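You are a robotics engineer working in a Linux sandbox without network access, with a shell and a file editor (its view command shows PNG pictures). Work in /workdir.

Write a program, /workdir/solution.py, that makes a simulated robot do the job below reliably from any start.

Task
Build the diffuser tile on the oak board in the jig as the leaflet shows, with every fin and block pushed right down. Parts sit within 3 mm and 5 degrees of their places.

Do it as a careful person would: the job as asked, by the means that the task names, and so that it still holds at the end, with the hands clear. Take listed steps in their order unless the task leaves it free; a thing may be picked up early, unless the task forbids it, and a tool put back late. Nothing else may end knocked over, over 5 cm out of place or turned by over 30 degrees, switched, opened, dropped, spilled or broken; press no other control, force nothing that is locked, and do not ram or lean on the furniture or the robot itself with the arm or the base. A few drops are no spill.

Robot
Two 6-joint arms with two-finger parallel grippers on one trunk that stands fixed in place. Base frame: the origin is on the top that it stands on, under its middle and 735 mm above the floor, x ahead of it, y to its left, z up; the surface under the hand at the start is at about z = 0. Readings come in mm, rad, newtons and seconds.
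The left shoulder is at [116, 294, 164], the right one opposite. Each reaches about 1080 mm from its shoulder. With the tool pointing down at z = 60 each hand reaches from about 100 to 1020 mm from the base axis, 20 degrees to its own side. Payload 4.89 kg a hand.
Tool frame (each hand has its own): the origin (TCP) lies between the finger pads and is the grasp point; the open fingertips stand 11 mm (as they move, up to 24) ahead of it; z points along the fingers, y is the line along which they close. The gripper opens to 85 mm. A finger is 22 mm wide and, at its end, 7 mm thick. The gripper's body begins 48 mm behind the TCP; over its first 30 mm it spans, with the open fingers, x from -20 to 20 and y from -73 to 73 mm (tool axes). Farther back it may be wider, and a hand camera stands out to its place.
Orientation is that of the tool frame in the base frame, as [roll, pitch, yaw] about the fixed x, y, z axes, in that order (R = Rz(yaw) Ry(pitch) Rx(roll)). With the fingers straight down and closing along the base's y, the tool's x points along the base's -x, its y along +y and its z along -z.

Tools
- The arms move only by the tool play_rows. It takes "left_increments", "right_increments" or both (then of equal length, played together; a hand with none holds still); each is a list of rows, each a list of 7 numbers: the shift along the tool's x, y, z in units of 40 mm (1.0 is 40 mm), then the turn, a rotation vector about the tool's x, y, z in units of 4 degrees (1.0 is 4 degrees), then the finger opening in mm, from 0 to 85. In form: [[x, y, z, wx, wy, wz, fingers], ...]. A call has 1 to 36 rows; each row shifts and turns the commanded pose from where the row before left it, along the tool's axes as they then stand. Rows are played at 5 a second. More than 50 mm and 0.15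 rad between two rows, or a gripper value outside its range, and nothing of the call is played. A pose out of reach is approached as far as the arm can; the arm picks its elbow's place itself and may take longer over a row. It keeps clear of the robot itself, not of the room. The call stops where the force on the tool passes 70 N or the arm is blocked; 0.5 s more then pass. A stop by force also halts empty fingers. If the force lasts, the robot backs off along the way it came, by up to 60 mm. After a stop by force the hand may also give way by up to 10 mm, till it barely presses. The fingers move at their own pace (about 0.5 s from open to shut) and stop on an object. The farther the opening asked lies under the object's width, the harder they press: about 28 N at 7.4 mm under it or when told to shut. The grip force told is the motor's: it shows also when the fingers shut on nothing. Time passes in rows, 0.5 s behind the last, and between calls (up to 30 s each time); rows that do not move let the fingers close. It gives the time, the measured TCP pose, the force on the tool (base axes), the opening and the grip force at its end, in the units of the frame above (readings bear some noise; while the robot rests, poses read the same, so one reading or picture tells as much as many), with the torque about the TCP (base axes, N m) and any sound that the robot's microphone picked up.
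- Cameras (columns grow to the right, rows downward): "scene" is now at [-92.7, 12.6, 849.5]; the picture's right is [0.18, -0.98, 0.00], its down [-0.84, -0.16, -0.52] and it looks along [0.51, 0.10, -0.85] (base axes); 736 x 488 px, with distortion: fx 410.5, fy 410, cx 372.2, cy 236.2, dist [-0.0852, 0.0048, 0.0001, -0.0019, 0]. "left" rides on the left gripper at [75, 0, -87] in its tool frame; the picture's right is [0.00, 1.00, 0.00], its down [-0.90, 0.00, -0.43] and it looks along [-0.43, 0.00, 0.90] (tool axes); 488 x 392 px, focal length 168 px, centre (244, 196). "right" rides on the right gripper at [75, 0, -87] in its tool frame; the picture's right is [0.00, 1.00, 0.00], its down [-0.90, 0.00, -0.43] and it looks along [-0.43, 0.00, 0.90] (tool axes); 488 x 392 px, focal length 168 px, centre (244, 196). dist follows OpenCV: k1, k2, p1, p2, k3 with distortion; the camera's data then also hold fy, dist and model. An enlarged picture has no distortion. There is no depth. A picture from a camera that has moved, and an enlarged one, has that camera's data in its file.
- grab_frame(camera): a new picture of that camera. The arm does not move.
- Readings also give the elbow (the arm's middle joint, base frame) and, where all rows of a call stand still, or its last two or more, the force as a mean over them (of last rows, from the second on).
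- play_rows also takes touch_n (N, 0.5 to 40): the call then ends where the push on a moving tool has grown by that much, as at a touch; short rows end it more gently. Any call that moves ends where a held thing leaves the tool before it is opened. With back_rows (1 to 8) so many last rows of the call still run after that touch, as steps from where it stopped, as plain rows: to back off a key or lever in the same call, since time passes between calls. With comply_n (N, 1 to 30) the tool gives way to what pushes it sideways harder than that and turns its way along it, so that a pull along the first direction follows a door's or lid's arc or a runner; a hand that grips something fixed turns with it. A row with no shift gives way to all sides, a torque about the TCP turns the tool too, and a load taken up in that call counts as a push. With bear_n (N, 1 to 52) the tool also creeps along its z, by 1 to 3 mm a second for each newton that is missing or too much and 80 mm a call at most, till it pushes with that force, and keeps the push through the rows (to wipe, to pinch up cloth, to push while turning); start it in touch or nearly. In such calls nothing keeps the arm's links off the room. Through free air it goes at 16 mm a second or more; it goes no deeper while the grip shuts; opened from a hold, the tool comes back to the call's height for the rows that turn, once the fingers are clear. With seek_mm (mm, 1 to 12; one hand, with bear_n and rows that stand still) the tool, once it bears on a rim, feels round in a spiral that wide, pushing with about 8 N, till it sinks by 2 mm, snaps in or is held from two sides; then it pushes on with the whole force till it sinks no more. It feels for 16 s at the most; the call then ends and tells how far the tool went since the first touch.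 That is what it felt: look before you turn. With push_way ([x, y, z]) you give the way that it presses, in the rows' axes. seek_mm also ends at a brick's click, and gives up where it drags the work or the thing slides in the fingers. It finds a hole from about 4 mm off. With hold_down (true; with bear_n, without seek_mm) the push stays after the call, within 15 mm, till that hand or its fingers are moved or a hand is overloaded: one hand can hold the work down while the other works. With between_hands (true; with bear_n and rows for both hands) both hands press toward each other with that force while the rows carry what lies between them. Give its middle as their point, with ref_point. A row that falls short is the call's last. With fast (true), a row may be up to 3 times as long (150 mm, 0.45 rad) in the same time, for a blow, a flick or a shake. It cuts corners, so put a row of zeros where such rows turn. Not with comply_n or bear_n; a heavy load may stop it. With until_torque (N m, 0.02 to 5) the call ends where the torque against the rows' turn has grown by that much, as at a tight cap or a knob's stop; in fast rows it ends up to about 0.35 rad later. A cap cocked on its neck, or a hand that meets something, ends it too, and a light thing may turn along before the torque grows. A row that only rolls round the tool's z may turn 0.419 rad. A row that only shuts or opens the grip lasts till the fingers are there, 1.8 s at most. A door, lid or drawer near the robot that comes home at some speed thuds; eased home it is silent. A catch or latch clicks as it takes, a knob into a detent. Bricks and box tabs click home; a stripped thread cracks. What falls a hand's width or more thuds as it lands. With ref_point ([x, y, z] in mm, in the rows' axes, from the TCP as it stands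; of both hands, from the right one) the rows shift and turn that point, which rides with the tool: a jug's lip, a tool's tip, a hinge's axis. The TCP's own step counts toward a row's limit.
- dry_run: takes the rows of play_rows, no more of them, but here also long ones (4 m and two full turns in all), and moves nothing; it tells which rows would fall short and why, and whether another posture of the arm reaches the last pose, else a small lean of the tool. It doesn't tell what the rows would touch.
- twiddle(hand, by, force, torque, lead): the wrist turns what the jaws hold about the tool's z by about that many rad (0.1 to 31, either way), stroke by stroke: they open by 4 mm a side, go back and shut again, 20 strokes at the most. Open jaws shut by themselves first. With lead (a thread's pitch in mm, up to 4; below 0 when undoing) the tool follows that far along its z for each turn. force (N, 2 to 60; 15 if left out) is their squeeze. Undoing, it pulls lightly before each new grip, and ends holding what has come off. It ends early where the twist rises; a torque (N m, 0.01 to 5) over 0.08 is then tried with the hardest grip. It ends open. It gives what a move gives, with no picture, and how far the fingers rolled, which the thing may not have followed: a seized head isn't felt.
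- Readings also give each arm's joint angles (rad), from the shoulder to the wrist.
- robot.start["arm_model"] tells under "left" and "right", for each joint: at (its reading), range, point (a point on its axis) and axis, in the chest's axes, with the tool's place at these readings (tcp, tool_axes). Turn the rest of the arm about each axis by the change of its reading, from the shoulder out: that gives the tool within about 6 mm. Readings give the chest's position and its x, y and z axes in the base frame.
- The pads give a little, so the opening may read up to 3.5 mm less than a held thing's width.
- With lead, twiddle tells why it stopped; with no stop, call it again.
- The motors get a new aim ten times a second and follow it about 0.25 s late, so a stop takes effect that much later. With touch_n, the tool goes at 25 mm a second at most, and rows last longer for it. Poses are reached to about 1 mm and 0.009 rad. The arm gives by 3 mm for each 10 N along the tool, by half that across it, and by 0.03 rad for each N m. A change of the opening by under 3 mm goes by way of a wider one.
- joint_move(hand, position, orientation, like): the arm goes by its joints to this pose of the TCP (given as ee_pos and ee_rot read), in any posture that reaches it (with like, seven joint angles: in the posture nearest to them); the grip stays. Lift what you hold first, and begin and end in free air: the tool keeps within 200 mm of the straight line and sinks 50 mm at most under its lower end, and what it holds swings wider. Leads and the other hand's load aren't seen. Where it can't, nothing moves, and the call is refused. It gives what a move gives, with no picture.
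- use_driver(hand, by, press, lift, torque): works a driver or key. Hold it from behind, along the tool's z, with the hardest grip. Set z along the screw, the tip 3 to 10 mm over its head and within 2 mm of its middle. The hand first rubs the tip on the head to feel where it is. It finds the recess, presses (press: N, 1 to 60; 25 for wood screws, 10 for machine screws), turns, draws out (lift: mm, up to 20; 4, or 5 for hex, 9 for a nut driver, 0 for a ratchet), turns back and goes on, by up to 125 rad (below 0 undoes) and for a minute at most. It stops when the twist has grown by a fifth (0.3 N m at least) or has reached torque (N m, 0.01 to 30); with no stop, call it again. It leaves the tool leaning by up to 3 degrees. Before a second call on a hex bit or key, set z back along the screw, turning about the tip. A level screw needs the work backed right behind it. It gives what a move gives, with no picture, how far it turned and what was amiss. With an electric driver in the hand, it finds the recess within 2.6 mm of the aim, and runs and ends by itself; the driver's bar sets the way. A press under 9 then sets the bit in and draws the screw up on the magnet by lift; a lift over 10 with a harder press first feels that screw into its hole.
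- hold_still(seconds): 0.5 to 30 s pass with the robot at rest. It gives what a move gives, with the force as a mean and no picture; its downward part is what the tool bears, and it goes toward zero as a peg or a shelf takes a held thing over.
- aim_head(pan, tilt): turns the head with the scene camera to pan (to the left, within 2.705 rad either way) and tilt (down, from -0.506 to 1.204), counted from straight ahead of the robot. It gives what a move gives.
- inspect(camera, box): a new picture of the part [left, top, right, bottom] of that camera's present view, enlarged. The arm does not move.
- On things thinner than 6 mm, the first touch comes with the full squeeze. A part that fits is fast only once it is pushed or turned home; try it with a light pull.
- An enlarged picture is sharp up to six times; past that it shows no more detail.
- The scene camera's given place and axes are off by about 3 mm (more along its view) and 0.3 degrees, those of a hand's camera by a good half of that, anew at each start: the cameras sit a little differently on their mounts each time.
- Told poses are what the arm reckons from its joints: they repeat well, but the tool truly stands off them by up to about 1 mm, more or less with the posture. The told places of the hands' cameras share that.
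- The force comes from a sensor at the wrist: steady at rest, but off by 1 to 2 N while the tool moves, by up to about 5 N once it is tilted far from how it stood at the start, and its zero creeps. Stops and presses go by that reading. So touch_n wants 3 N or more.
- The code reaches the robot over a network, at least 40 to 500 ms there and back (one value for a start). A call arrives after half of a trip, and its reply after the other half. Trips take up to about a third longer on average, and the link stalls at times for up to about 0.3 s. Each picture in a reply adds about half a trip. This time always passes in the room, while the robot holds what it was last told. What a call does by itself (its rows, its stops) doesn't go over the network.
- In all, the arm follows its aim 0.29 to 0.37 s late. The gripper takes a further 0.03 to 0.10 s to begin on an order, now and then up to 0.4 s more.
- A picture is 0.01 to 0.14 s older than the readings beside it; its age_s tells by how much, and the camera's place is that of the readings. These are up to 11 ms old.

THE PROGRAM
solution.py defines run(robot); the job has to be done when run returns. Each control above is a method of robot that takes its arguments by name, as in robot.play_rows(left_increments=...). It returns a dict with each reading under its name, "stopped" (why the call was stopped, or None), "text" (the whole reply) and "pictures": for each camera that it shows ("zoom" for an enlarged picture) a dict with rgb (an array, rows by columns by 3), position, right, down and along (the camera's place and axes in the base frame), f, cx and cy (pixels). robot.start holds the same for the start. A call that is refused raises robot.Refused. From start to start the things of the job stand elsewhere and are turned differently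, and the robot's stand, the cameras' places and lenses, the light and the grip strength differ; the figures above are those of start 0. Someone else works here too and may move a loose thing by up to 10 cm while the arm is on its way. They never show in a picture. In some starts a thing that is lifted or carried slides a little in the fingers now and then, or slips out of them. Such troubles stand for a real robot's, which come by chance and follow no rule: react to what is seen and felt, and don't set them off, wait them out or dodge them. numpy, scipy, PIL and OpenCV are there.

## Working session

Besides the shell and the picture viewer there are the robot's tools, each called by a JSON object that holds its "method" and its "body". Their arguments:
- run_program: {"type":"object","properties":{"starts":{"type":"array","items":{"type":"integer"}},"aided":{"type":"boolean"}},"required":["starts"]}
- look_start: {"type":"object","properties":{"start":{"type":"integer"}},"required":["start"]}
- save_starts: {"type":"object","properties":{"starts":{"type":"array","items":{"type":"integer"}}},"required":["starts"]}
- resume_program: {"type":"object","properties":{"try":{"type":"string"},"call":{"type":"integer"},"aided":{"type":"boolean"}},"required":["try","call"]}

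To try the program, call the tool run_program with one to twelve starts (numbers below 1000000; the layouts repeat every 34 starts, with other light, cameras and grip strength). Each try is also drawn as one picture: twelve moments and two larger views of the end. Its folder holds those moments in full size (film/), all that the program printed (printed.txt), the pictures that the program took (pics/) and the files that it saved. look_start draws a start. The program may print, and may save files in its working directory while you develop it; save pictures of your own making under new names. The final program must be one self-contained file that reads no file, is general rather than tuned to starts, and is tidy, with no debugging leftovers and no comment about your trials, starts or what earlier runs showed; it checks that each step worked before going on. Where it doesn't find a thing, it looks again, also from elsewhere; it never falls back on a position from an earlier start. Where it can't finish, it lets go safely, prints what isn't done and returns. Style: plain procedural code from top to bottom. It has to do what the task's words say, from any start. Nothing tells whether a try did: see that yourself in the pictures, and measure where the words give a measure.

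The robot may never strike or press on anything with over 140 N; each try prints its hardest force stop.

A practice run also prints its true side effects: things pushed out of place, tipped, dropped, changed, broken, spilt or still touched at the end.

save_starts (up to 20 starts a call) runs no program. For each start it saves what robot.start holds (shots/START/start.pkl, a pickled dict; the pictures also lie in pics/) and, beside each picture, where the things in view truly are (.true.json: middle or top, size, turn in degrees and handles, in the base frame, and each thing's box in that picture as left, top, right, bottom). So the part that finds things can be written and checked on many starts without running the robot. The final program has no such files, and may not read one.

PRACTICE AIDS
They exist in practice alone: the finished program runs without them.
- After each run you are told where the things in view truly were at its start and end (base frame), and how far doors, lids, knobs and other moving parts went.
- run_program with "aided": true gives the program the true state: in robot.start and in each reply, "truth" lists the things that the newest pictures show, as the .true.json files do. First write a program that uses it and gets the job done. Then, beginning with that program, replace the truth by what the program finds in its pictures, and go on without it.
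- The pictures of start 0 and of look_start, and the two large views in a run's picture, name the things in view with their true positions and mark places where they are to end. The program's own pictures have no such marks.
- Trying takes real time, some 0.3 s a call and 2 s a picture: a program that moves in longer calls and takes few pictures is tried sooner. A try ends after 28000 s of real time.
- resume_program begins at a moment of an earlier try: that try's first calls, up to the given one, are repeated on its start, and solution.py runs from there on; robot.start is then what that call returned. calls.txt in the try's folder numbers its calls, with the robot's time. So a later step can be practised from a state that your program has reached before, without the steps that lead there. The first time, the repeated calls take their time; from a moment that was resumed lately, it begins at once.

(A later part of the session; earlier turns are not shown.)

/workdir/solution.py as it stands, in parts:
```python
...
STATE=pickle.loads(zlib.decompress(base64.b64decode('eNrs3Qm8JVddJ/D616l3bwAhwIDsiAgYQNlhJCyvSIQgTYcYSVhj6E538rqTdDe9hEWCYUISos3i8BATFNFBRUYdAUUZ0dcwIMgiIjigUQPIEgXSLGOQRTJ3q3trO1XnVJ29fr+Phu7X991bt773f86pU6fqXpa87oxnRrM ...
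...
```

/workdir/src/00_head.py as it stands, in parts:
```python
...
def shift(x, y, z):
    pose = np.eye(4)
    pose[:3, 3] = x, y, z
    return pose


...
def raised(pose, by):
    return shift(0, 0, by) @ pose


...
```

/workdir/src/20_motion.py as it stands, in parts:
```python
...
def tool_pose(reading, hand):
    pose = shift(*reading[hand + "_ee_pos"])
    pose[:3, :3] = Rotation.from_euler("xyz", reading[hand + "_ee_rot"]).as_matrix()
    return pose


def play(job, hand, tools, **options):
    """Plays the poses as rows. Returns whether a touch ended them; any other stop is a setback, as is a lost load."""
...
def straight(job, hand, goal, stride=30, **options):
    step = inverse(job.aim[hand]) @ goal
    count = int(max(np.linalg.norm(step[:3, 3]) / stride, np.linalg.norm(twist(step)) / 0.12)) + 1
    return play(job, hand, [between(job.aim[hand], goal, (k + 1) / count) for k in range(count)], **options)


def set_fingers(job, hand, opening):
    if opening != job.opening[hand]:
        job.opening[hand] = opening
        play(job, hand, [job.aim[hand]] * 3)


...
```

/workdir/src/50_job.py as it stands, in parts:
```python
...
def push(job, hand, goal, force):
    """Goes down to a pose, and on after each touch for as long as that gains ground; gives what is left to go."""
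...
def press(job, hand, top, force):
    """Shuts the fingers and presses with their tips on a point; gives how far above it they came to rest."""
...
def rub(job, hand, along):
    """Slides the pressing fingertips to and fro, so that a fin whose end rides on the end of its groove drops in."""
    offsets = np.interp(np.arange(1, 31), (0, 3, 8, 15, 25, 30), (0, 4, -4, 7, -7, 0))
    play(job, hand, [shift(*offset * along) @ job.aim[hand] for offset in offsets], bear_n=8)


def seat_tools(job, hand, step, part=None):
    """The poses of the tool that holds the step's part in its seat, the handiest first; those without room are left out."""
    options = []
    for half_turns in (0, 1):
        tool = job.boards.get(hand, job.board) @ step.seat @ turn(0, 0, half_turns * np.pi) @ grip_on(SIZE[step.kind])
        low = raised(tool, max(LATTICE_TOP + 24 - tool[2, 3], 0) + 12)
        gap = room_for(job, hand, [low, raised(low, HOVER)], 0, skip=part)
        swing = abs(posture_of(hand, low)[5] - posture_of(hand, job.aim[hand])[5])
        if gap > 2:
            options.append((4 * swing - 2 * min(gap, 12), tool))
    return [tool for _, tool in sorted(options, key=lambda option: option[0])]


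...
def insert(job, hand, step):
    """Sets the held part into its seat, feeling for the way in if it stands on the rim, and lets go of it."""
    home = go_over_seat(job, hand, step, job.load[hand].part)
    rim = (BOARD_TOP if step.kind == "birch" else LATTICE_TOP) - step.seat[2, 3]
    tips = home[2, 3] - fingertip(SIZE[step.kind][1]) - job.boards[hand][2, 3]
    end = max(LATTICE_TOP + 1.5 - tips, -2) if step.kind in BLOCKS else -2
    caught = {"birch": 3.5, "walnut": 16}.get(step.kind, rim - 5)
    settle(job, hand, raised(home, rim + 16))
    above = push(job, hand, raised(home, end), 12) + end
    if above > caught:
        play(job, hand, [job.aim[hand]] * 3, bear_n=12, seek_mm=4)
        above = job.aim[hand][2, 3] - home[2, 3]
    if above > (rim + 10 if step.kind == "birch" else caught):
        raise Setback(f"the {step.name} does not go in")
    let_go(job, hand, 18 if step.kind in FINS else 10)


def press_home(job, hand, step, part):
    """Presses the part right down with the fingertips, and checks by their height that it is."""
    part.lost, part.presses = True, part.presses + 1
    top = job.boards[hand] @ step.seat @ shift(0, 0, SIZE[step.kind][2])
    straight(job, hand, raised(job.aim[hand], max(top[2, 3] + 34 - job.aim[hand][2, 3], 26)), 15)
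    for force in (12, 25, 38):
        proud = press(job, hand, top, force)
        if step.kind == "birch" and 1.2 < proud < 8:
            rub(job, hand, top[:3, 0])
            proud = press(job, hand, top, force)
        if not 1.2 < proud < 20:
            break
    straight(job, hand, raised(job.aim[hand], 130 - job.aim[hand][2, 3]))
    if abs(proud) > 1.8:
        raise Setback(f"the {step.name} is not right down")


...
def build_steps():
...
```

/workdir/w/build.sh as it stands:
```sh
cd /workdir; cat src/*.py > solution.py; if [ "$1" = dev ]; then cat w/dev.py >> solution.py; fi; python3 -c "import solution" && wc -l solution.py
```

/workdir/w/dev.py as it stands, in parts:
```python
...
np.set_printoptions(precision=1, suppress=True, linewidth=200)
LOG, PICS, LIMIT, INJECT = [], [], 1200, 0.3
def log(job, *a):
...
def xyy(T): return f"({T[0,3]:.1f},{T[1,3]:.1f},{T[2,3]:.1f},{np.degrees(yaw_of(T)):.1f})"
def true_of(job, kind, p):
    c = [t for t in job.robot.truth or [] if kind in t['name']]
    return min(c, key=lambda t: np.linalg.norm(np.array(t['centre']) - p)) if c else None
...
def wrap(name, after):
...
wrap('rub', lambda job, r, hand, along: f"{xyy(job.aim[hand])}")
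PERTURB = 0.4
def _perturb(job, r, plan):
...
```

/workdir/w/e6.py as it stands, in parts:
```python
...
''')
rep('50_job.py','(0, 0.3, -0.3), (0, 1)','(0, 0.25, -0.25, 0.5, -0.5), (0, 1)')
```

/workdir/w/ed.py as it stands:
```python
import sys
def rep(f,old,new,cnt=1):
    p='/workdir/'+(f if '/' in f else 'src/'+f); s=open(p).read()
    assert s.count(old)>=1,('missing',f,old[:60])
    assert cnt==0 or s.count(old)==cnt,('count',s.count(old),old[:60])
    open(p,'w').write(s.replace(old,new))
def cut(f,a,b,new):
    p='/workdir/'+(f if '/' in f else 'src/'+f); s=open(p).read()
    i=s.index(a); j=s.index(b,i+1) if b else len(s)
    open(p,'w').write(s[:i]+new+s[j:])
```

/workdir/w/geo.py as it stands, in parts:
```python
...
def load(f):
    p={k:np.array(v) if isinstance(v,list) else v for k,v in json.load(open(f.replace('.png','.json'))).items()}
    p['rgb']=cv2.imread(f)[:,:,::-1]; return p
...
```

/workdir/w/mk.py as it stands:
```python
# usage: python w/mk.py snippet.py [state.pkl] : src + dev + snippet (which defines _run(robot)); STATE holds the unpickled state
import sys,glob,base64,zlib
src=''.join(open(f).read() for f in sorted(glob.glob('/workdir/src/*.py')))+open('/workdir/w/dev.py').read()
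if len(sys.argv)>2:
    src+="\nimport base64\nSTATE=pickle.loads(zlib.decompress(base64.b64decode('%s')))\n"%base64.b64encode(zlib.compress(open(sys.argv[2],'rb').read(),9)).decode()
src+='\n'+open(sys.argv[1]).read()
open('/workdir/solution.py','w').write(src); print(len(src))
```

{"method": "resume_program", "body": {"try": "020_start148", "call": 134, "aided": true}}

```text
start 148: the program ran to its end; ended at 290 s after 5 calls; force stops 0; side effects: df top0 is still touched; picture: runs/022_start148/film.png
truly, at the start (base frame, mm): birch fin middle [738.0, 106.0, 29.0], turned -170.0 degrees; walnut fin middle [387.0, 84.0, 26.0], turned -96.0 degrees; birch fin middle [744.0, 70.0, 29.0], turned -170.0 degrees; walnut fin middle [351.0, 88.0, 26.0], turned -96.0 degrees; birch fin middle [751.0, 35.0, 29.0], turned -170.0 degrees; walnut fin middle [316.0, 92.0, 26.0], turned -96.0 degrees; birch fin middle [757.0, 0.0, 29.0], turned -170.0 degrees; walnut fin middle [280.0, 96.0, 26.0], turned -96.0 degrees; medium teal block middle [174.0, 100.0, 23.0], turned 72.0 degrees; short yellow block middle [942.0, 135.0, 13.0], turned 158.0 degrees; tall red block middle [82.0, 170.0, 32.0], turned -177.0 degrees; short yellow block middle [911.0, -50.0, 13.0], turned -149.0 degrees; tall red block middle [216.0, 19.0, 32.0], turned 179.0 degrees; medium teal block middle [89.0, 46.0, 23.0], turned -163.0 degrees; tall red block middle [812.0, 194.0, 32.0], turned 150.0 degrees; medium teal block middle [309.0, 249.0, 23.0], turned -163.0 degrees
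truly, at the end (base frame, mm): birch fin middle [531.0, 2.0, 35.0], turned 180.0 degrees; walnut fin middle [602.0, 71.0, 48.0], turned -90.0 degrees; birch fin middle [531.0, 49.0, 35.0], turned 180.0 degrees; walnut fin middle [351.0, 88.0, 26.0], turned -96.0 degrees; birch fin middle [531.0, 97.0, 35.0], turned 180.0 degrees; walnut fin middle [316.0, 92.0, 26.0], turned -96.0 degrees; birch fin middle [531.0, 146.0, 35.0], turned 180.0 degrees; walnut fin middle [280.0, 96.0, 26.0], turned -96.0 degrees; medium teal block middle [174.0, 100.0, 23.0], turned 72.0 degrees; short yellow block middle [942.0, 135.0, 13.0], turned 158.0 degrees; tall red block middle [82.0, 170.0, 32.0], turned -177.0 degrees; short yellow block middle [911.0, -50.0, 13.0], turned -149.0 degrees; tall red block middle [216.0, 19.0, 32.0], turned 179.0 degrees; medium teal block middle [89.0, 46.0, 23.0], turned -163.0 degrees; tall red block middle [812.0, 194.0, 32.0], turned 150.0 degrees; medium teal block middle [309.0, 249.0, 23.0], turned -163.0 degrees
(0, -3) [600.9  75.1  71.8] F [0.4, -8.6, 8.0] T [0.24, 0.1, 0.0] ([601.0, 73.0, 48.0], -90.0, 7, [18.0, 78.0]) [(4.0, 4), (51.0, 3), (98.0, 1), (148.0, 6)]
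(-3, 3) [601.1  74.2  72. ] F [0.2, 1.4, 7.4] T [0.03, 0.06, -0.01] ([601.0, 73.0, 48.0], -90.0, 7, [18.0, 78.0]) [(3.0, 5), (50.0, 4), (98.0, 2), (147.0, 5)]
(3, -5) [601.3  75.1  71.7] F [0.1, -11.3, 6.1] T [0.12, -0.04, 0.03] ([601.0, 73.0, 48.0], -90.0, 7, [18.0, 78.0]) [(4.0, 4), (51.0, 3), (98.0, 1), (148.0, 6)]
(-5, 5) [601.6  73.5  72. ] F [-2.0, 2.1, 7.9] T [-0.07, 0.09, 0.02] ([602.0, 72.0, 48.0], -90.0, 7, [18.0, 78.0]) [(3.0, 6), (50.0, 5), (97.0, 4), (147.0, 4)]
(5, 0) [601.2  72.9  71.6] F [0.2, -1.2, 6.9] T [0.11, 0.07, -0.02] ([602.0, 71.0, 48.0], -90.0, 7, [18.0, 78.0]) [(2.0, 6), (49.0, 5), (97.0, 4), (146.0, 4)]
calls 5 pics 0 [  5  290.2]
```

```bash
cd /workdir; cat > w/sn.py <<'E'
INJECT=0
def _run(robot):
    job=STATE; job.robot=robot; job.reading=robot.start; hand='left'
    job.aim[hand]=tool_pose(job.reading,hand)
    step=build_steps()[4]; top = job.boards[hand] @ step.seat @ shift(0, 0, 40)
    def show(tag):
        t=true_of(job,'walnut',top[:3,3]); h='left'
        print(tag, np.array(job.reading[h+'_ee_pos']), 'F',job.reading[h+'_ft_force'],'T',job.reading[h+'_ft_torque'], t and (t['centre'],t['yaw'],t['tilt'],t['foot_top_z']),[(t['centre'][1],t['tilt'],t['foot_top_z'][0]) for t in robot.truth if 'birch' in t['name']])
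    home=seat_tools(job,hand,step,job.load[hand].part)[0]; along=top[:3,0]; above=12.4
    for o in (2.5,-2.5,4,-4):
        aside=shift(*o*along)@home
        play(job,hand,[raised(job.aim[hand],2),raised(job.aim[hand],4),raised(aside,above+4)]); show(('up',o))
        above=push(job,hand,raised(aside,-2),12)-2; show(above)
        if above<7.5: break
E
python w/mk.py w/sn.py w/st.pkl
```

```text
144546
```

{"method": "resume_program", "body": {"try": "020_start148", "call": 134, "aided": true}}

```text
start 148: the program ran to its end; ended at 289 s after 5 calls; force stops 0; side effects: df top0 is still touched; picture: runs/023_start148/film.png
truly, at the start (base frame, mm): birch fin middle [738.0, 106.0, 29.0], turned -170.0 degrees; walnut fin middle [387.0, 84.0, 26.0], turned -96.0 degrees; birch fin middle [744.0, 70.0, 29.0], turned -170.0 degrees; walnut fin middle [351.0, 88.0, 26.0], turned -96.0 degrees; birch fin middle [751.0, 35.0, 29.0], turned -170.0 degrees; walnut fin middle [316.0, 92.0, 26.0], turned -96.0 degrees; birch fin middle [757.0, 0.0, 29.0], turned -170.0 degrees; walnut fin middle [280.0, 96.0, 26.0], turned -96.0 degrees; medium teal block middle [174.0, 100.0, 23.0], turned 72.0 degrees; short yellow block middle [942.0, 135.0, 13.0], turned 158.0 degrees; tall red block middle [82.0, 170.0, 32.0], turned -177.0 degrees; short yellow block middle [911.0, -50.0, 13.0], turned -149.0 degrees; tall red block middle [216.0, 19.0, 32.0], turned 179.0 degrees; medium teal block middle [89.0, 46.0, 23.0], turned -163.0 degrees; tall red block middle [812.0, 194.0, 32.0], turned 150.0 degrees; medium teal block middle [309.0, 249.0, 23.0], turned -163.0 degrees
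truly, at the end (base frame, mm): birch fin middle [530.0, 5.0, 35.0], turned -180.0 degrees; walnut fin middle [600.0, 76.0, 39.0], turned -90.0 degrees; birch fin middle [530.0, 52.0, 35.0], turned -180.0 degrees; walnut fin middle [351.0, 88.0, 26.0], turned -96.0 degrees; birch fin middle [530.0, 99.0, 35.0], turned -180.0 degrees; walnut fin middle [316.0, 92.0, 26.0], turned -96.0 degrees; birch fin middle [530.0, 146.0, 35.0], turned -180.0 degrees; walnut fin middle [280.0, 96.0, 26.0], turned -96.0 degrees; medium teal block middle [174.0, 100.0, 23.0], turned 72.0 degrees; short yellow block middle [942.0, 135.0, 13.0], turned 158.0 degrees; tall red block middle [82.0, 170.0, 32.0], turned -177.0 degrees; short yellow block middle [911.0, -50.0, 13.0], turned -149.0 degrees; tall red block middle [216.0, 19.0, 32.0], turned 179.0 degrees; medium teal block middle [89.0, 46.0, 23.0], turned -163.0 degrees; tall red block middle [812.0, 194.0, 32.0], turned 150.0 degrees; medium teal block middle [309.0, 249.0, 23.0], turned -163.0 degrees
('up', 2.5) [600.3  73.5  77.4] F [0.8, 0.2, -0.6] T [0.01, 0.07, 0.02] ([601.0, 71.0, 53.0], -90.0, 6, [24.0, 83.0]) [(3.0, 6, 12.0), (50.0, 5, 12.0), (98.0, 3, 12.0), (146.0, 1, 12.0)]
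10.464285714285722 [600.6  73.2  71.9] F [1.3, 0.1, 1.1] T [0.1, 0.07, -0.04] ([601.0, 71.0, 48.0], -90.0, 7, [18.0, 78.0]) [(2.0, 9, 12.0), (49.0, 7, 12.0), (97.0, 6, 12.0), (146.0, 1, 12.0)]
('up', -2.5) [600.   75.7  75.9] F [2.1, -4.8, -1.5] T [-0.09, 0.04, -0.05] ([600.0, 74.0, 52.0], -90.0, 6, [23.0, 81.0]) [(4.0, 2, 12.0), (52.0, 1, 12.0), (99.0, 0, 12.0), (146.0, 0, 12.0)]
0.26428571428571956 [600.5  78.1  61.7] F [0.1, 1.0, 5.0] T [-0.27, 0.11, -0.05] ([600.0, 76.0, 39.0], -90.0, 1, [18.0, 60.0]) [(5.0, 0, 12.0), (52.0, 0, 12.0), (99.0, 0, 12.0), (146.0, 0, 12.0)]
calls 5 pics 0 [  5  288.5]
```

```bash
cd /workdir; cat > w/e1.py <<'E'
import sys; sys.path.insert(0,'/workdir/w')
from ed import *
rep('50_job.py','''def seat_tools(job''','''def jiggle(job, hand, proud):
    """Takes hold of the walnut fin under the fingertips, eases it off the birch fin that it rides on, and tries further along."""
    home = raised(job.aim[hand], -20 - proud)
    job.opening[hand] = 24
    straight(job, hand, raised(job.aim[hand], 8), 3)
    if not straight(job, hand, raised(home, proud), 5, touch_n=8):
        set_fingers(job, hand, 0)
        for offset in (2.5, -2.5, 4.5, -4.5):
            aside = home @ shift(offset, 0, 0)
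            play(job, hand, [raised(job.aim[hand], 2), raised(job.aim[hand], 4), raised(aside, proud + 4)])
            proud = push(job, hand, raised(aside, -2), 12) - 2
            if proud < 5:
                break
        set_fingers(job, hand, 24)
    straight(job, hand, raised(job.aim[hand], 34), 10)


def seat_tools(job''')
rep('50_job.py','''            rub(job, hand, top[:3, 0])
            proud = press(job, hand, top, force)
''','''            rub(job, hand, top[:3, 0])
            proud = press(job, hand, top, force)
        if step.kind == "walnut" and 5 < proud < 24:
            jiggle(job, hand, proud)
            proud = press(job, hand, top, force)
''')
rep('50_job.py','"walnut": 16}','"walnut": 28}')
rep('w/dev.py',"PERTURB = 0.4","wrap('jiggle', lambda job, r, hand, proud: f'{proud:.1f} {xyy(job.aim[hand])}')\nPERTURB = 0.4")
E
python w/e1.py; cat > w/sn.py <<'E'
INJECT=0
def _run(robot):
    job=STATE; job.robot=robot; job.reading=robot.start; hand='left'
    part=job.load[hand].part; job.load[hand]=None; job.opening[hand]=0; job.aim[hand]=tool_pose(job.reading,hand)
    step=build_steps()[4]
    press_home(job,hand,step,part)
    print('\n'.join(LOG))
E
python w/mk.py w/sn.py w/st.pkl
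```

```text
144938
```

{"method": "resume_program", "body": {"try": "020_start148", "call": 139, "aided": true}}

```text
start 148: the program ran to its end; ended at 311 s after 14 calls; force stops 0; side effects: none; picture: runs/024_start148/film.png
truly, at the start (base frame, mm): birch fin middle [738.0, 106.0, 29.0], turned -170.0 degrees; walnut fin middle [387.0, 84.0, 26.0], turned -96.0 degrees; birch fin middle [744.0, 70.0, 29.0], turned -170.0 degrees; walnut fin middle [351.0, 88.0, 26.0], turned -96.0 degrees; birch fin middle [751.0, 35.0, 29.0], turned -170.0 degrees; walnut fin middle [316.0, 92.0, 26.0], turned -96.0 degrees; birch fin middle [757.0, 0.0, 29.0], turned -170.0 degrees; walnut fin middle [280.0, 96.0, 26.0], turned -96.0 degrees; medium teal block middle [174.0, 100.0, 23.0], turned 72.0 degrees; short yellow block middle [942.0, 135.0, 13.0], turned 158.0 degrees; tall red block middle [82.0, 170.0, 32.0], turned -177.0 degrees; short yellow block middle [911.0, -50.0, 13.0], turned -149.0 degrees; tall red block middle [216.0, 19.0, 32.0], turned 179.0 degrees; medium teal block middle [89.0, 46.0, 23.0], turned -163.0 degrees; tall red block middle [812.0, 194.0, 32.0], turned 150.0 degrees; medium teal block middle [309.0, 249.0, 23.0], turned -163.0 degrees
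truly, at the end (base frame, mm): birch fin middle [529.0, 5.0, 35.0], turned 180.0 degrees; walnut fin middle [600.0, 75.0, 38.0], turned -90.0 degrees; birch fin middle [529.0, 52.0, 35.0], turned 180.0 degrees; walnut fin middle [351.0, 88.0, 26.0], turned -96.0 degrees; birch fin middle [529.0, 99.0, 35.0], turned -180.0 degrees; walnut fin middle [316.0, 92.0, 26.0], turned -96.0 degrees; birch fin middle [529.0, 146.0, 35.0], turned -180.0 degrees; walnut fin middle [280.0, 96.0, 26.0], turned -96.0 degrees; medium teal block middle [174.0, 100.0, 23.0], turned 72.0 degrees; short yellow block middle [942.0, 135.0, 13.0], turned 158.0 degrees; tall red block middle [82.0, 170.0, 32.0], turned -177.0 degrees; short yellow block middle [911.0, -50.0, 13.0], turned -149.0 degrees; tall red block middle [216.0, 19.0, 32.0], turned 179.0 degrees; medium teal block middle [89.0, 46.0, 23.0], turned -163.0 degrees; tall red block middle [812.0, 194.0, 32.0], turned 150.0 degrees; medium teal block middle [309.0, 249.0, 23.0], turned -163.0 degrees
[  4  295.0] push tips 11.8 at 12
[  9  303.1] push tips -0.5 at 12
[ 11  306.5] jiggle 11.8 (599.7,77.2,93.5,90.0)
[ 13  310.2] push tips 0.2 at 12
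[ 14  311.4] press_home walnut fin 1 done
calls 14 pics 0 [ 14  311.4]
```

```bash
cd /workdir; ls runs/020_start177 runs/020_start177/film | head -40; sed -i 's/LOG, PICS, LIMIT, INJECT = \[\], \[\], 1200, 0.3/LOG, PICS, LIMIT, INJECT = [], [], 1200, 0/; s/^PERTURB = 0.4/PERTURB = 0/' w/dev.py; sh w/build.sh dev
```

```text
runs/020_start177:
calls.txt
film
film.png
log.txt
pics
pics.pkl
printed.txt
solution.py
states.pkl

runs/020_start177/film:
00_0s.png
01_34s.png
02_89s.png
03_130s.png
04_162s.png
05_203s.png
06_254s.png
07_325s.png
08_409s.png
09_571s.png
10_712s.png
11_866s.png
1568 solution.py
```

{"method": "run_program", "body": {"starts": [204,205,206,207,208,209,210,211,212,213,214,215]}}

```text
start 204: the program ran to its end; ended at 760 s after 376 calls; force stops 0; side effects: none; picture: runs/025_start204/film.png
truly, at the start (base frame, mm): birch fin middle [771.0, 176.0, 29.0], turned 154.0 degrees; walnut fin middle [388.0, 213.0, 26.0], turned -83.0 degrees; birch fin middle [755.0, 144.0, 29.0], turned 154.0 degrees; walnut fin middle [352.0, 208.0, 26.0], turned -83.0 degrees; birch fin middle [739.0, 111.0, 29.0], turned 154.0 degrees; walnut fin middle [317.0, 204.0, 26.0], turned -83.0 degrees; birch fin middle [723.0, 79.0, 29.0], turned 154.0 degrees; walnut fin middle [281.0, 199.0, 26.0], turned -83.0 degrees; medium teal block middle [221.0, 59.0, 23.0], turned -174.0 degrees; short yellow block middle [839.0, 258.0, 13.0], turned 172.0 degrees; tall red block middle [93.0, 92.0, 32.0], turned 149.0 degrees; short yellow block middle [940.0, 17.0, 13.0], turned 172.0 degrees; tall red block middle [301.0, 37.0, 32.0], turned 171.0 degrees; medium teal block middle [140.0, -23.0, 23.0], turned -171.0 degrees; tall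 red block middle [908.0, 93.0, 32.0], turned -148.0 degrees; medium teal block middle [202.0, 150.0, 23.0], turned 144.0 degrees
truly, at the end (base frame, mm): birch fin middle [530.0, 145.0, 35.0], turned -180.0 degrees; walnut fin middle [601.0, 75.0, 38.0], turned -90.0 degrees; birch fin middle [530.0, 98.0, 35.0], turned 180.0 degrees; walnut fin middle [554.0, 75.0, 38.0], turned -90.0 degrees; birch fin middle [530.0, 4.0, 35.0], turned 0.0 degrees; walnut fin middle [506.0, 75.0, 38.0], turned -90.0 degrees; birch fin middle [530.0, 51.0, 35.0], turned -180.0 degrees; walnut fin middle [459.0, 75.0, 38.0], turned -90.0 degrees; medium teal block middle [577.0, 28.0, 41.0], turned 180.0 degrees; short yellow block middle [530.0, 28.0, 31.0], turned -180.0 degrees; tall red block middle [530.0, 75.0, 50.0], turned 180.0 degrees; short yellow block middle [483.0, 122.0, 31.0], turned 90.0 degrees; tall red block middle [483.0, 28.0, 50.0], turned -180.0 degrees; medium teal block middle [529.0, 122.0, 41.0], turned 180.0 degrees; tall red block middle [577.0, 121.0, 50.0], turned 180.0 degrees; medium teal block middle [483.0, 74.0, 41.0], turned -180.0 degrees
yellow block of the front row: the arm does not get down to the yellow part
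yellow block of the front row: the arm does not get down to the yellow part
The tile is built.
calls 376 pics 39 [373  756.2]

start 205: the program ran to its end; ended at 724 s after 353 calls; force stops 0; side effects: none; picture: runs/025_start205/film.png
truly, at the start (base frame, mm): birch fin middle [825.0, 111.0, 29.0], turned 176.0 degrees; walnut fin middle [427.0, 114.0, 26.0], turned -103.0 degrees; birch fin middle [823.0, 75.0, 29.0], turned 176.0 degrees; walnut fin middle [392.0, 122.0, 26.0], turned -103.0 degrees; birch fin middle [820.0, 39.0, 29.0], turned 176.0 degrees; walnut fin middle [357.0, 130.0, 26.0], turned -103.0 degrees; birch fin middle [817.0, 3.0, 29.0], turned 176.0 degrees; walnut fin middle [321.0, 138.0, 26.0], turned -103.0 degrees; medium teal block middle [258.0, 53.0, 23.0], turned -179.0 degrees; short yellow block middle [837.0, 240.0, 13.0], turned -143.0 degrees; tall red block middle [142.0, 91.0, 32.0], turned 175.0 degrees; short yellow block middle [959.0, 3.0, 13.0], turned 168.0 degrees; tall red block middle [306.0, -11.0, 32.0], turned 163.0 degrees; medium teal block middle [221.0, -12.0, 23.0], turned -169.0 degrees; tall red block middle [995.0, 84.0, 32.0], turned -151.0 degrees; medium teal block middle [233.0, 114.0, 23.0], turned -165.0 degrees
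truly, at the end (base frame, mm): birch fin middle [580.0, 145.0, 35.0], turned -180.0 degrees; walnut fin middle [651.0, 75.0, 38.0], turned -90.0 degrees; birch fin middle [580.0, 98.0, 35.0], turned -180.0 degrees; walnut fin middle [603.0, 75.0, 38.0], turned -90.0 degrees; birch fin middle [580.0, 51.0, 35.0], turned -180.0 degrees; walnut fin middle [557.0, 74.0, 38.0], turned -90.0 degrees; birch fin middle [580.0, 4.0, 35.0], turned -180.0 degrees; walnut fin middle [510.0, 74.0, 38.0], turned -90.0 degrees; medium teal block middle [627.0, 27.0, 41.0], turned -180.0 degrees; short yellow block middle [580.0, 27.0, 31.0], turned -180.0 degrees; tall red block middle [580.0, 74.0, 50.0], turned -180.0 degrees; short yellow block middle [533.0, 121.0, 31.0], turned 90.0 degrees; tall red block middle [533.0, 27.0, 50.0], turned -180.0 degrees; medium teal block middle [580.0, 121.0, 41.0], turned -180.0 degrees; tall red block middle [626.0, 122.0, 50.0], turned -180.0 degrees; medium teal block middle [533.0, 74.0, 41.0], turned -180.0 degrees
The tile is built.
calls 353 pics 35 [350  720.4]

start 206: the program ran to its end; ended at 739 s after 354 calls; force stops 0; side effects: none; picture: runs/025_start206/film.png
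truly, at the start (base frame, mm): birch fin middle [783.0, 75.0, 29.0], turned 168.0 degrees; walnut fin middle [387.0, 135.0, 26.0], turned -102.0 degrees; birch fin middle [775.0, 40.0, 29.0], turned 168.0 degrees; walnut fin middle [352.0, 143.0, 26.0], turned -102.0 degrees; birch fin middle [768.0, 5.0, 29.0], turned 168.0 degrees; walnut fin middle [317.0, 150.0, 26.0], turned -102.0 degrees; birch fin middle [761.0, -31.0, 29.0], turned 168.0 degrees; walnut fin middle [282.0, 158.0, 26.0], turned -102.0 degrees; medium teal block middle [321.0, -24.0, 23.0], turned -71.0 degrees; short yellow block middle [894.0, 267.0, 13.0], turned -151.0 degrees; tall red block middle [114.0, 156.0, 32.0], turned 86.0 degrees; short yellow block middle [946.0, 89.0, 13.0], turned -165.0 degrees; tall red block middle [213.0, 31.0, 32.0], turned 68.0 degrees; medium teal block middle [79.0, 86.0, 23.0], turned -137.0 degrees; tall red block middle [947.0, -51.0, 32.0], turned -58.0 degrees; medium teal block middle [192.0, 182.0, 23.0], turned -174.0 degrees
truly, at the end (base frame, mm): birch fin middle [531.0, 146.0, 35.0], turned 180.0 degrees; walnut fin middle [601.0, 75.0, 38.0], turned -90.0 degrees; birch fin middle [531.0, 98.0, 35.0], turned 180.0 degrees; walnut fin middle [554.0, 75.0, 38.0], turned -90.0 degrees; birch fin middle [531.0, 51.0, 35.0], turned 180.0 degrees; walnut fin middle [507.0, 75.0, 38.0], turned -90.0 degrees; walnut fin middle [460.0, 75.0, 38.0], turned -90.0 degrees; medium teal block middle [577.0, 27.0, 41.0], turned -90.0 degrees; tall red block middle [530.0, 74.0, 50.0], turned 89.0 degrees; tall red block middle [483.0, 27.0, 50.0], turned 90.0 degrees; medium teal block middle [530.0, 122.0, 41.0], turned -90.0 degrees; tall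 red block middle [578.0, 123.0, 50.0], turned -90.0 degrees; medium teal block middle [483.0, 75.0, 41.0], turned 180.0 degrees; short yellow block middle [577.0, 75.0, 31.0], turned 0.0 degrees; grooved oak board middle [530.0, 75.0, 9.0], turned 180.0 degrees; fin stand middle [772.0, 22.0, 8.0], turned 168.0 degrees
The tile is built.
calls 354 pics 35 [351  735.2]

start 207: the program ran to its end; ended at 758 s after 368 calls; force stops 0; side effects: none; picture: runs/025_start207/film.png
truly, at the start (base frame, mm): birch fin middle [273.0, 284.0, 29.0], turned -110.0 degrees; walnut fin middle [258.0, -127.0, 26.0], turned 19.0 degrees; birch fin middle [307.0, 272.0, 29.0], turned -110.0 degrees; walnut fin middle [270.0, -161.0, 26.0], turned 19.0 degrees; birch fin middle [341.0, 260.0, 29.0], turned -110.0 degrees; walnut fin middle [281.0, -195.0, 26.0], turned 19.0 degrees; birch fin middle [375.0, 248.0, 29.0], turned -110.0 degrees; walnut fin middle [293.0, -229.0, 26.0], turned 19.0 degrees; medium teal block middle [306.0, -310.0, 23.0], turned -68.0 degrees; tall red block middle [265.0, -418.0, 32.0], turned -32.0 degrees; short yellow block middle [292.0, 447.0, 13.0], turned -75.0 degrees; tall red block middle [431.0, -237.0, 32.0], turned -85.0 degrees; medium teal block middle [384.0, -359.0, 23.0], turned -102.0 degrees; tall red block middle [214.0, 468.0, 32.0], turned -163.0 degrees; leaflet middle [581.0, 292.0, 133.0], turned -81.0 degrees; leaflet middle [566.0, -300.0, 133.0], turned 90.0 degrees
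truly, at the end (base frame, mm): birch fin middle [254.0, 30.0, 35.0], turned -90.0 degrees; walnut fin middle [325.0, 101.0, 38.0], turned 0.0 degrees; birch fin middle [301.0, 30.0, 35.0], turned -90.0 degrees; walnut fin middle [325.0, 53.0, 38.0], turned 0.0 degrees; birch fin middle [348.0, 30.0, 35.0], turned -90.0 degrees; walnut fin middle [325.0, 6.0, 38.0], turned 0.0 degrees; birch fin middle [395.0, 30.0, 35.0], turned -90.0 degrees; walnut fin middle [325.0, -41.0, 38.0], turned 0.0 degrees; medium teal block middle [372.0, 77.0, 41.0], turned -90.0 degrees; short yellow block middle [325.0, 77.0, 31.0], turned 0.0 degrees; tall red block middle [325.0, 30.0, 50.0], turned 0.0 degrees; short yellow block middle [277.0, -17.0, 31.0], turned -90.0 degrees; tall red block middle [372.0, -17.0, 50.0], turned -90.0 degrees; medium teal block middle [278.0, 30.0, 41.0], turned -90.0 degrees; tall red block middle [278.0, 77.0, 50.0], turned -180.0 degrees; medium teal block middle [325.0, -18.0, 41.0], turned 0.0 degrees
red block of the back row: the fingers did not close on the red part
The tile is built.
calls 368 pics 39 [365  754.2]

start 208: the program ran to its end; ended at 932 s after 427 calls; force stops 0; side effects: none; picture: runs/025_start208/film.png
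truly, at the start (base frame, mm): birch fin middle [196.0, 245.0, 29.0], turned -82.0 degrees; walnut fin middle [314.0, -122.0, 26.0], turned -10.0 degrees; birch fin middle [231.0, 249.0, 29.0], turned -82.0 degrees; walnut fin middle [307.0, -158.0, 26.0], turned -10.0 degrees; birch fin middle [267.0, 254.0, 29.0], turned -82.0 degrees; walnut fin middle [301.0, -193.0, 26.0], turned -10.0 degrees; birch fin middle [303.0, 259.0, 29.0], turned -82.0 degrees; walnut fin middle [295.0, -229.0, 26.0], turned -10.0 degrees; medium teal block middle [304.0, -324.0, 23.0], turned -83.0 degrees; short yellow block middle [293.0, 421.0, 13.0], turned -74.0 degrees; tall red block middle [289.0, -394.0, 32.0], turned -62.0 degrees; short yellow block middle [378.0, 407.0, 13.0], turned -105.0 degrees; tall red block middle [377.0, -315.0, 32.0], turned -71.0 degrees; medium teal block middle [366.0, -394.0, 23.0], turned -79.0 degrees; medium teal block middle [158.0, -295.0, 23.0], turned -103.0 degrees; short yellow block middle [198.0, -449.0, 13.0], turned 102.0 degrees
truly, at the end (base frame, mm): birch fin middle [255.0, 30.0, 35.0], turned -90.0 degrees; walnut fin middle [325.0, 101.0, 38.0], turned 0.0 degrees; birch fin middle [302.0, 30.0, 35.0], turned -90.0 degrees; walnut fin middle [325.0, 54.0, 38.0], turned 0.0 degrees; birch fin middle [349.0, 30.0, 35.0], turned -90.0 degrees; walnut fin middle [325.0, 7.0, 38.0], turned 0.0 degrees; birch fin middle [396.0, 30.0, 35.0], turned -90.0 degrees; walnut fin middle [325.0, -41.0, 38.0], turned 0.0 degrees; medium teal block middle [325.0, -17.0, 41.0], turned 0.0 degrees; short yellow block middle [326.0, 77.0, 31.0], turned -180.0 degrees; tall red block middle [279.0, 77.0, 50.0], turned 0.0 degrees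; short yellow block middle [372.0, 30.0, 31.0], turned -90.0 degrees; tall red block middle [373.0, -17.0, 50.0], turned 0.0 degrees; medium teal block middle [373.0, 77.0, 41.0], turned 90.0 degrees; tall red block middle [325.0, 30.0, 50.0], turned 0.0 degrees; medium teal block middle [278.0, 30.0, 41.0], turned -180.0 degrees
teal block of the back row: the teal part slipped out of the fingers
teal block of the back row: stopped in row 1 (right hand): the held thing left the tool; the commanded pose is now the measured one
teal block of the back row: the fingers met something on the way down
teal block of the back row: the fingers did not close on the teal part
The tile is built.
calls 427 pics 46 [424  928.5]

start 209: the program ran to its end; ended at 814 s after 401 calls; force stops 0; side effects: none; picture: runs/025_start209/film.png
truly, at the start (base frame, mm): birch fin middle [773.0, 187.0, 29.0], turned 156.0 degrees; walnut fin middle [387.0, 139.0, 26.0], turned -87.0 degrees; birch fin middle [759.0, 154.0, 29.0], turned 156.0 degrees; walnut fin middle [352.0, 137.0, 26.0], turned -87.0 degrees; birch fin middle [744.0, 121.0, 29.0], turned 156.0 degrees; walnut fin middle [316.0, 135.0, 26.0], turned -87.0 degrees; birch fin middle [730.0, 88.0, 29.0], turned 156.0 degrees; walnut fin middle [280.0, 133.0, 26.0], turned -87.0 degrees; medium teal block middle [194.0, 91.0, 23.0], turned -154.0 degrees; short yellow block middle [892.0, 202.0, 13.0], turned -167.0 degrees; tall red block middle [113.0, 144.0, 32.0], turned -150.0 degrees; short yellow block middle [889.0, -28.0, 13.0], turned 173.0 degrees; tall red block middle [233.0, -14.0, 32.0], turned -143.0 degrees; medium teal block middle [113.0, 42.0, 23.0], turned -175.0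 degrees; tall red block middle [988.0, 10.0, 32.0], turned 98.0 degrees; medium teal block middle [306.0, 295.0, 23.0], turned 151.0 degrees
truly, at the end (base frame, mm): birch fin middle [530.0, 145.0, 35.0], turned -180.0 degrees; walnut fin middle [601.0, 74.0, 38.0], turned -90.0 degrees; birch fin middle [530.0, 4.0, 35.0], turned 0.0 degrees; walnut fin middle [554.0, 74.0, 38.0], turned -90.0 degrees; birch fin middle [530.0, 98.0, 35.0], turned 0.0 degrees; walnut fin middle [507.0, 74.0, 38.0], turned -90.0 degrees; birch fin middle [530.0, 51.0, 35.0], turned -180.0 degrees; walnut fin middle [460.0, 74.0, 38.0], turned -90.0 degrees; medium teal block middle [483.0, 74.0, 41.0], turned -90.0 degrees; short yellow block middle [531.0, 28.0, 31.0], turned -180.0 degrees; tall red block middle [530.0, 74.0, 50.0], turned -90.0 degrees; short yellow block middle [483.0, 122.0, 31.0], turned -180.0 degrees; tall red block middle [483.0, 28.0, 50.0], turned -180.0 degrees; medium teal block middle [530.0, 121.0, 41.0], turned -90.0 degrees; tall red block middle [578.0, 122.0, 50.0], turned 0.0 degrees; medium teal block middle [577.0, 28.0, 41.0], turned 90.0 degrees
birch fin 3: the birch part slipped out of the fingers
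birch fin 3: stopped in row 1 (left hand): the held thing left the tool; the commanded pose is now the measured one
yellow block of the front row: the yellow part slipped out of the fingers
The tile is built.
calls 401 pics 45 [398  810.8]

start 210: the program ran to its end; ended at 754 s after 388 calls; force stops 0; side effects: none; picture: runs/025_start210/film.png
truly, at the start (base frame, mm): birch fin middle [788.0, 201.0, 29.0], turned 175.0 degrees; walnut fin middle [364.0, 187.0, 26.0], turned -88.0 degrees; birch fin middle [785.0, 165.0, 29.0], turned 175.0 degrees; walnut fin middle [328.0, 185.0, 26.0], turned -88.0 degrees; birch fin middle [782.0, 129.0, 29.0], turned 175.0 degrees; walnut fin middle [292.0, 184.0, 26.0], turned -88.0 degrees; birch fin middle [778.0, 94.0, 29.0], turned 175.0 degrees; walnut fin middle [256.0, 183.0, 26.0], turned -88.0 degrees; medium teal block middle [185.0, -31.0, 23.0], turned 179.0 degrees; short yellow block middle [914.0, 214.0, 13.0], turned 156.0 degrees; tall red block middle [126.0, 151.0, 32.0], turned -140.0 degrees; short yellow block middle [891.0, 31.0, 13.0], turned 174.0 degrees; tall red block middle [277.0, 55.0, 32.0], turned 37.0 degrees; medium teal block middle [151.0, 34.0, 23.0], turned 17.0 degrees; tall red block middle [916.0, 105.0, 32.0], turned 169.0 degrees; medium teal block middle [199.0, 244.0, 23.0], turned -162.0 degrees
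truly, at the end (base frame, mm): birch fin middle [530.0, 146.0, 35.0], turned -180.0 degrees; walnut fin middle [601.0, 75.0, 38.0], turned -90.0 degrees; birch fin middle [530.0, 98.0, 35.0], turned -180.0 degrees; walnut fin middle [554.0, 75.0, 38.0], turned -90.0 degrees; birch fin middle [530.0, 51.0, 35.0], turned -180.0 degrees; walnut fin middle [507.0, 75.0, 38.0], turned -90.0 degrees; birch fin middle [530.0, 4.0, 35.0], turned -180.0 degrees; walnut fin middle [460.0, 75.0, 38.0], turned -90.0 degrees; medium teal block middle [577.0, 27.0, 41.0], turned -180.0 degrees; short yellow block middle [531.0, 27.0, 31.0], turned -180.0 degrees; tall red block middle [530.0, 74.0, 50.0], turned -89.0 degrees; short yellow block middle [578.0, 75.0, 31.0], turned -180.0 degrees; tall red block middle [484.0, 27.0, 50.0], turned 90.0 degrees; medium teal block middle [484.0, 75.0, 41.0], turned 90.0 degrees; tall red block middle [577.0, 122.0, 50.0], turned 90.0 degrees; medium teal block middle [530.0, 122.0, 41.0], turned -180.0 degrees
teal block of the middle row: the teal part slipped out of the fingers
yellow block of the front row: the yellow part slipped out of the fingers
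The tile is built.
calls 388 pics 49 [385  750.8]

start 211: the program ran to its end; ended at 821 s after 347 calls; force stops 0; side effects: none; picture: runs/025_start211/film.png
truly, at the start (base frame, mm): birch fin middle [745.0, 87.0, 29.0], turned -178.0 degrees; walnut fin middle [388.0, 120.0, 26.0], turned -100.0 degrees; birch fin middle [746.0, 51.0, 29.0], turned -178.0 degrees; walnut fin middle [353.0, 126.0, 26.0], turned -100.0 degrees; birch fin middle [747.0, 15.0, 29.0], turned -178.0 degrees; walnut fin middle [317.0, 132.0, 26.0], turned -100.0 degrees; birch fin middle [749.0, -21.0, 29.0], turned -178.0 degrees; walnut fin middle [282.0, 138.0, 26.0], turned -100.0 degrees; medium teal block middle [291.0, 1.0, 23.0], turned 168.0 degrees; short yellow block middle [850.0, 165.0, 13.0], turned 172.0 degrees; tall red block middle [120.0, 69.0, 32.0], turned 179.0 degrees; short yellow block middle [906.0, 53.0, 13.0], turned -159.0 degrees; tall red block middle [219.0, -3.0, 32.0], turned -128.0 degrees; medium teal block middle [91.0, -8.0, 23.0], turned -91.0 degrees; tall red block middle [775.0, 171.0, 32.0], turned 164.0 degrees; medium teal block middle [144.0, 149.0, 23.0], turned -66.0 degrees
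truly, at the end (base frame, mm): birch fin middle [530.0, 4.0, 35.0], turned 180.0 degrees; walnut fin middle [601.0, 74.0, 38.0], turned -90.0 degrees; birch fin middle [530.0, 98.0, 35.0], turned 180.0 degrees; walnut fin middle [554.0, 74.0, 38.0], turned -90.0 degrees; birch fin middle [530.0, 51.0, 35.0], turned 180.0 degrees; walnut fin middle [507.0, 74.0, 38.0], turned -90.0 degrees; birch fin middle [530.0, 145.0, 35.0], turned 180.0 degrees; walnut fin middle [460.0, 74.0, 38.0], turned -90.0 degrees; medium teal block middle [577.0, 28.0, 41.0], turned -90.0 degrees; short yellow block middle [530.0, 27.0, 31.0], turned 90.0 degrees; tall red block middle [578.0, 121.0, 50.0], turned 179.0 degrees; short yellow block middle [578.0, 74.0, 31.0], turned 180.0 degrees; tall red block middle [530.0, 74.0, 50.0], turned -90.0 degrees; medium teal block middle [530.0, 122.0, 41.0], turned 180.0 degrees; tall red block middle [483.0, 28.0, 50.0], turned 180.0 degrees; medium teal block middle [483.0, 74.0, 41.0], turned -90.0 degrees
The tile is built.
calls 347 pics 36 [344  816.5]

start 212: the program ran to its end; ended at 848 s after 381 calls; force stops 0; side effects: none; picture: runs/025_start212/film.png
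truly, at the start (base frame, mm): birch fin middle [783.0, 149.0, 29.0], turned 175.0 degrees; walnut fin middle [360.0, 156.0, 26.0], turned -93.0 degrees; birch fin middle [780.0, 114.0, 29.0], turned 175.0 degrees; walnut fin middle [324.0, 157.0, 26.0], turned -93.0 degrees; birch fin middle [777.0, 78.0, 29.0], turned 175.0 degrees; walnut fin middle [288.0, 159.0, 26.0], turned -93.0 degrees; birch fin middle [774.0, 42.0, 29.0], turned 175.0 degrees; walnut fin middle [253.0, 161.0, 26.0], turned -93.0 degrees; medium teal block middle [185.0, 55.0, 23.0], turned -174.0 degrees; short yellow block middle [814.0, 295.0, 13.0], turned -144.0 degrees; tall red block middle [90.0, 97.0, 32.0], turned -66.0 degrees; short yellow block middle [921.0, 141.0, 13.0], turned 164.0 degrees; tall red block middle [255.0, -2.0, 32.0], turned -158.0 degrees; medium teal block middle [98.0, 11.0, 23.0], turned 173.0 degrees; tall red block middle [1006.0, 160.0, 32.0], turned 116.0 degrees; medium teal block middle [172.0, 127.0, 23.0], turned 158.0 degrees
truly, at the end (base frame, mm): birch fin middle [530.0, 145.0, 35.0], turned -180.0 degrees; walnut fin middle [601.0, 75.0, 38.0], turned -90.0 degrees; birch fin middle [530.0, 98.0, 35.0], turned -180.0 degrees; walnut fin middle [554.0, 75.0, 38.0], turned -90.0 degrees; birch fin middle [530.0, 51.0, 35.0], turned -180.0 degrees; walnut fin middle [507.0, 75.0, 38.0], turned -90.0 degrees; birch fin middle [530.0, 4.0, 35.0], turned -180.0 degrees; walnut fin middle [460.0, 74.0, 38.0], turned -90.0 degrees; medium teal block middle [578.0, 28.0, 41.0], turned -180.0 degrees; short yellow block middle [530.0, 28.0, 31.0], turned 180.0 degrees; tall red block middle [530.0, 75.0, 50.0], turned 0.0 degrees; short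 yellow block middle [484.0, 121.0, 31.0], turned 90.0 degrees; tall red block middle [483.0, 28.0, 50.0], turned -180.0 degrees; medium teal block middle [530.0, 122.0, 41.0], turned -90.0 degrees; tall red block middle [578.0, 122.0, 50.0], turned 90.0 degrees; medium teal block middle [483.0, 74.0, 41.0], turned -180.0 degrees
birch fin 4: the birch part slipped out of the fingers
birch fin 4: stopped in row 1 (left hand): the held thing left the tool; the commanded pose is now the measured one
The tile is built.
calls 381 pics 45 [378  843.6]

start 213: the program ran to its end; ended at 798 s after 347 calls; force stops 0; side effects: none; picture: runs/025_start213/film.png
truly, at the start (base frame, mm): birch fin middle [258.0, 224.0, 29.0], turned -82.0 degrees; walnut fin middle [310.0, -121.0, 26.0], turned -10.0 degrees; birch fin middle [294.0, 229.0, 29.0], turned -82.0 degrees; walnut fin middle [304.0, -157.0, 26.0], turned -10.0 degrees; birch fin middle [330.0, 233.0, 29.0], turned -82.0 degrees; walnut fin middle [298.0, -192.0, 26.0], turned -10.0 degrees; birch fin middle [365.0, 238.0, 29.0], turned -82.0 degrees; walnut fin middle [291.0, -227.0, 26.0], turned -10.0 degrees; medium teal block middle [303.0, -298.0, 23.0], turned -138.0 degrees; short yellow block middle [108.0, 269.0, 13.0], turned -110.0 degrees; tall red block middle [300.0, -419.0, 32.0], turned -103.0 degrees; short yellow block middle [348.0, 430.0, 13.0], turned -127.0 degrees; tall red block middle [376.0, -291.0, 32.0], turned 81.0 degrees; medium teal block middle [425.0, -371.0, 23.0], turned -81.0 degrees; tall red block middle [177.0, 268.0, 32.0], turned -89.0 degrees; medium teal block middle [109.0, -223.0, 23.0], turned -98.0 degrees
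truly, at the end (base frame, mm): birch fin middle [255.0, 30.0, 35.0], turned -90.0 degrees; walnut fin middle [325.0, 101.0, 38.0], turned 0.0 degrees; birch fin middle [396.0, 31.0, 35.0], turned -90.0 degrees; walnut fin middle [325.0, 54.0, 38.0], turned 0.0 degrees; birch fin middle [302.0, 30.0, 35.0], turned -90.0 degrees; walnut fin middle [325.0, 7.0, 38.0], turned 0.0 degrees; birch fin middle [349.0, 30.0, 35.0], turned -90.0 degrees; walnut fin middle [325.0, -40.0, 38.0], turned 0.0 degrees; medium teal block middle [373.0, 77.0, 41.0], turned -90.0 degrees; short yellow block middle [372.0, 31.0, 31.0], turned -90.0 degrees; tall red block middle [278.0, 77.0, 50.0], turned 0.0 degrees; short yellow block middle [325.0, 78.0, 31.0], turned -90.0 degrees; tall red block middle [325.0, 30.0, 50.0], turned 91.0 degrees; medium teal block middle [325.0, -17.0, 41.0], turned -89.0 degrees; tall red block middle [372.0, -16.0, 50.0], turned -90.0 degrees; medium teal block middle [278.0, 30.0, 41.0], turned -90.0 degrees
teal block of the front row: the fingers did not close on the teal part
The tile is built.
calls 347 pics 38 [344  794.3]

start 214: the program ran to its end; ended at 836 s after 354 calls; force stops 0; side effects: none; picture: runs/025_start214/film.png
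truly, at the start (base frame, mm): birch fin middle [225.0, -292.0, 29.0], turned -18.0 degrees; walnut fin middle [635.0, -213.0, 26.0], turned 90.0 degrees; birch fin middle [236.0, -258.0, 29.0], turned -18.0 degrees; walnut fin middle [671.0, -213.0, 26.0], turned 90.0 degrees; birch fin middle [247.0, -224.0, 29.0], turned -18.0 degrees; walnut fin middle [707.0, -213.0, 26.0], turned 90.0 degrees; birch fin middle [259.0, -190.0, 29.0], turned -18.0 degrees; walnut fin middle [743.0, -213.0, 26.0], turned 90.0 degrees; medium teal block middle [845.0, -195.0, 23.0], turned -106.0 degrees; short yellow block middle [67.0, -284.0, 13.0], turned 20.0 degrees; tall red block middle [926.0, -226.0, 32.0], turned 31.0 degrees; short yellow block middle [44.0, -103.0, 13.0], turned -1.0 degrees; tall red block middle [792.0, -86.0, 32.0], turned 53.0 degrees; medium teal block middle [926.0, -136.0, 23.0], turned -22.0 degrees; tall red block middle [87.0, -192.0, 32.0], turned -34.0 degrees; medium teal block middle [725.0, -351.0, 23.0], turned 16.0 degrees
truly, at the end (base frame, mm): birch fin middle [470.0, -245.0, 35.0], turned 0.0 degrees; walnut fin middle [400.0, -175.0, 38.0], turned 90.0 degrees; birch fin middle [470.0, -198.0, 35.0], turned 0.0 degrees; walnut fin middle [447.0, -175.0, 38.0], turned 90.0 degrees; birch fin middle [470.0, -151.0, 35.0], turned 0.0 degrees; walnut fin middle [494.0, -175.0, 38.0], turned 90.0 degrees; birch fin middle [470.0, -104.0, 35.0], turned 0.0 degrees; walnut fin middle [541.0, -175.0, 38.0], turned 90.0 degrees; medium teal block middle [517.0, -175.0, 41.0], turned -90.0 degrees; short yellow block middle [518.0, -222.0, 31.0], turned 0.0 degrees; tall red block middle [424.0, -222.0, 50.0], turned 0.0 degrees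; short yellow block middle [423.0, -174.0, 31.0], turned 0.0 degrees; tall red block middle [518.0, -127.0, 50.0], turned 90.0 degrees; medium teal block middle [471.0, -221.0, 41.0], turned 90.0 degrees; tall red block middle [470.0, -174.0, 50.0], turned -90.0 degrees; medium teal block middle [423.0, -127.0, 41.0], turned 0.0 degrees
The tile is built.
calls 354 pics 38 [351  831.7]

start 215: the program ran to its end; ended at 158 s after 60 calls; force stops 0; side effects: none; picture: runs/025_start215/film.png
truly, at the start (base frame, mm): birch fin middle [742.0, 252.0, 29.0], turned -164.0 degrees; walnut fin middle [372.0, 98.0, 26.0], turned -109.0 degrees; birch fin middle [752.0, 217.0, 29.0], turned -164.0 degrees; walnut fin middle [338.0, 110.0, 26.0], turned -109.0 degrees; birch fin middle [763.0, 183.0, 29.0], turned -164.0 degrees; walnut fin middle [304.0, 122.0, 26.0], turned -109.0 degrees; birch fin middle [773.0, 148.0, 29.0], turned -164.0 degrees; walnut fin middle [270.0, 134.0, 26.0], turned -109.0 degrees; medium teal block middle [157.0, 91.0, 23.0], turned 167.0 degrees; short yellow block middle [902.0, 248.0, 13.0], turned 156.0 degrees; tall red block middle [75.0, 89.0, 32.0], turned -175.0 degrees; short yellow block middle [864.0, -11.0, 13.0], turned -164.0 degrees; tall red block middle [236.0, -18.0, 32.0], turned 66.0 degrees; medium teal block middle [137.0, 9.0, 23.0], turned 148.0 degrees; tall red block middle [975.0, 63.0, 32.0], turned -19.0 degrees; medium teal block middle [319.0, 279.0, 23.0], turned 125.0 degrees
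truly, at the end (base frame, mm): birch fin middle [742.0, 252.0, 29.0], turned -164.0 degrees; walnut fin middle [372.0, 98.0, 26.0], turned -109.0 degrees; birch fin middle [752.0, 217.0, 29.0], turned -164.0 degrees; walnut fin middle [338.0, 110.0, 26.0], turned -109.0 degrees; birch fin middle [763.0, 183.0, 29.0], turned -164.0 degrees; walnut fin middle [304.0, 122.0, 26.0], turned -109.0 degrees; birch fin middle [773.0, 148.0, 29.0], turned -164.0 degrees; walnut fin middle [270.0, 134.0, 26.0], turned -109.0 degrees; medium teal block middle [157.0, 91.0, 23.0], turned 167.0 degrees; short yellow block middle [902.0, 248.0, 13.0], turned 156.0 degrees; tall red block middle [75.0, 89.0, 32.0], turned -175.0 degrees; short yellow block middle [864.0, -11.0, 13.0], turned -164.0 degrees; tall red block middle [236.0, -18.0, 32.0], turned 66.0 degrees; medium teal block middle [137.0, 9.0, 23.0], turned 148.0 degrees; medium teal block middle [319.0, 279.0, 23.0], turned 125.0 degrees; short yellow block middle [216.0, 264.0, 13.0], turned 170.0 degrees
Stopped: the grooves were not made out. Not done: birch fin 1, birch fin 2, birch fin 3, birch fin 4, walnut fin 1, walnut fin 2, walnut fin 3, walnut fin 4, yellow block of the back row, teal block of the back row, red block of the back row, yellow block of the middle row, teal block of the middle row, red block of the middle row, yellow block of the front row, teal block of the front row, red block of the front row.
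calls 60 pics 23 [ 57  154.4]
```

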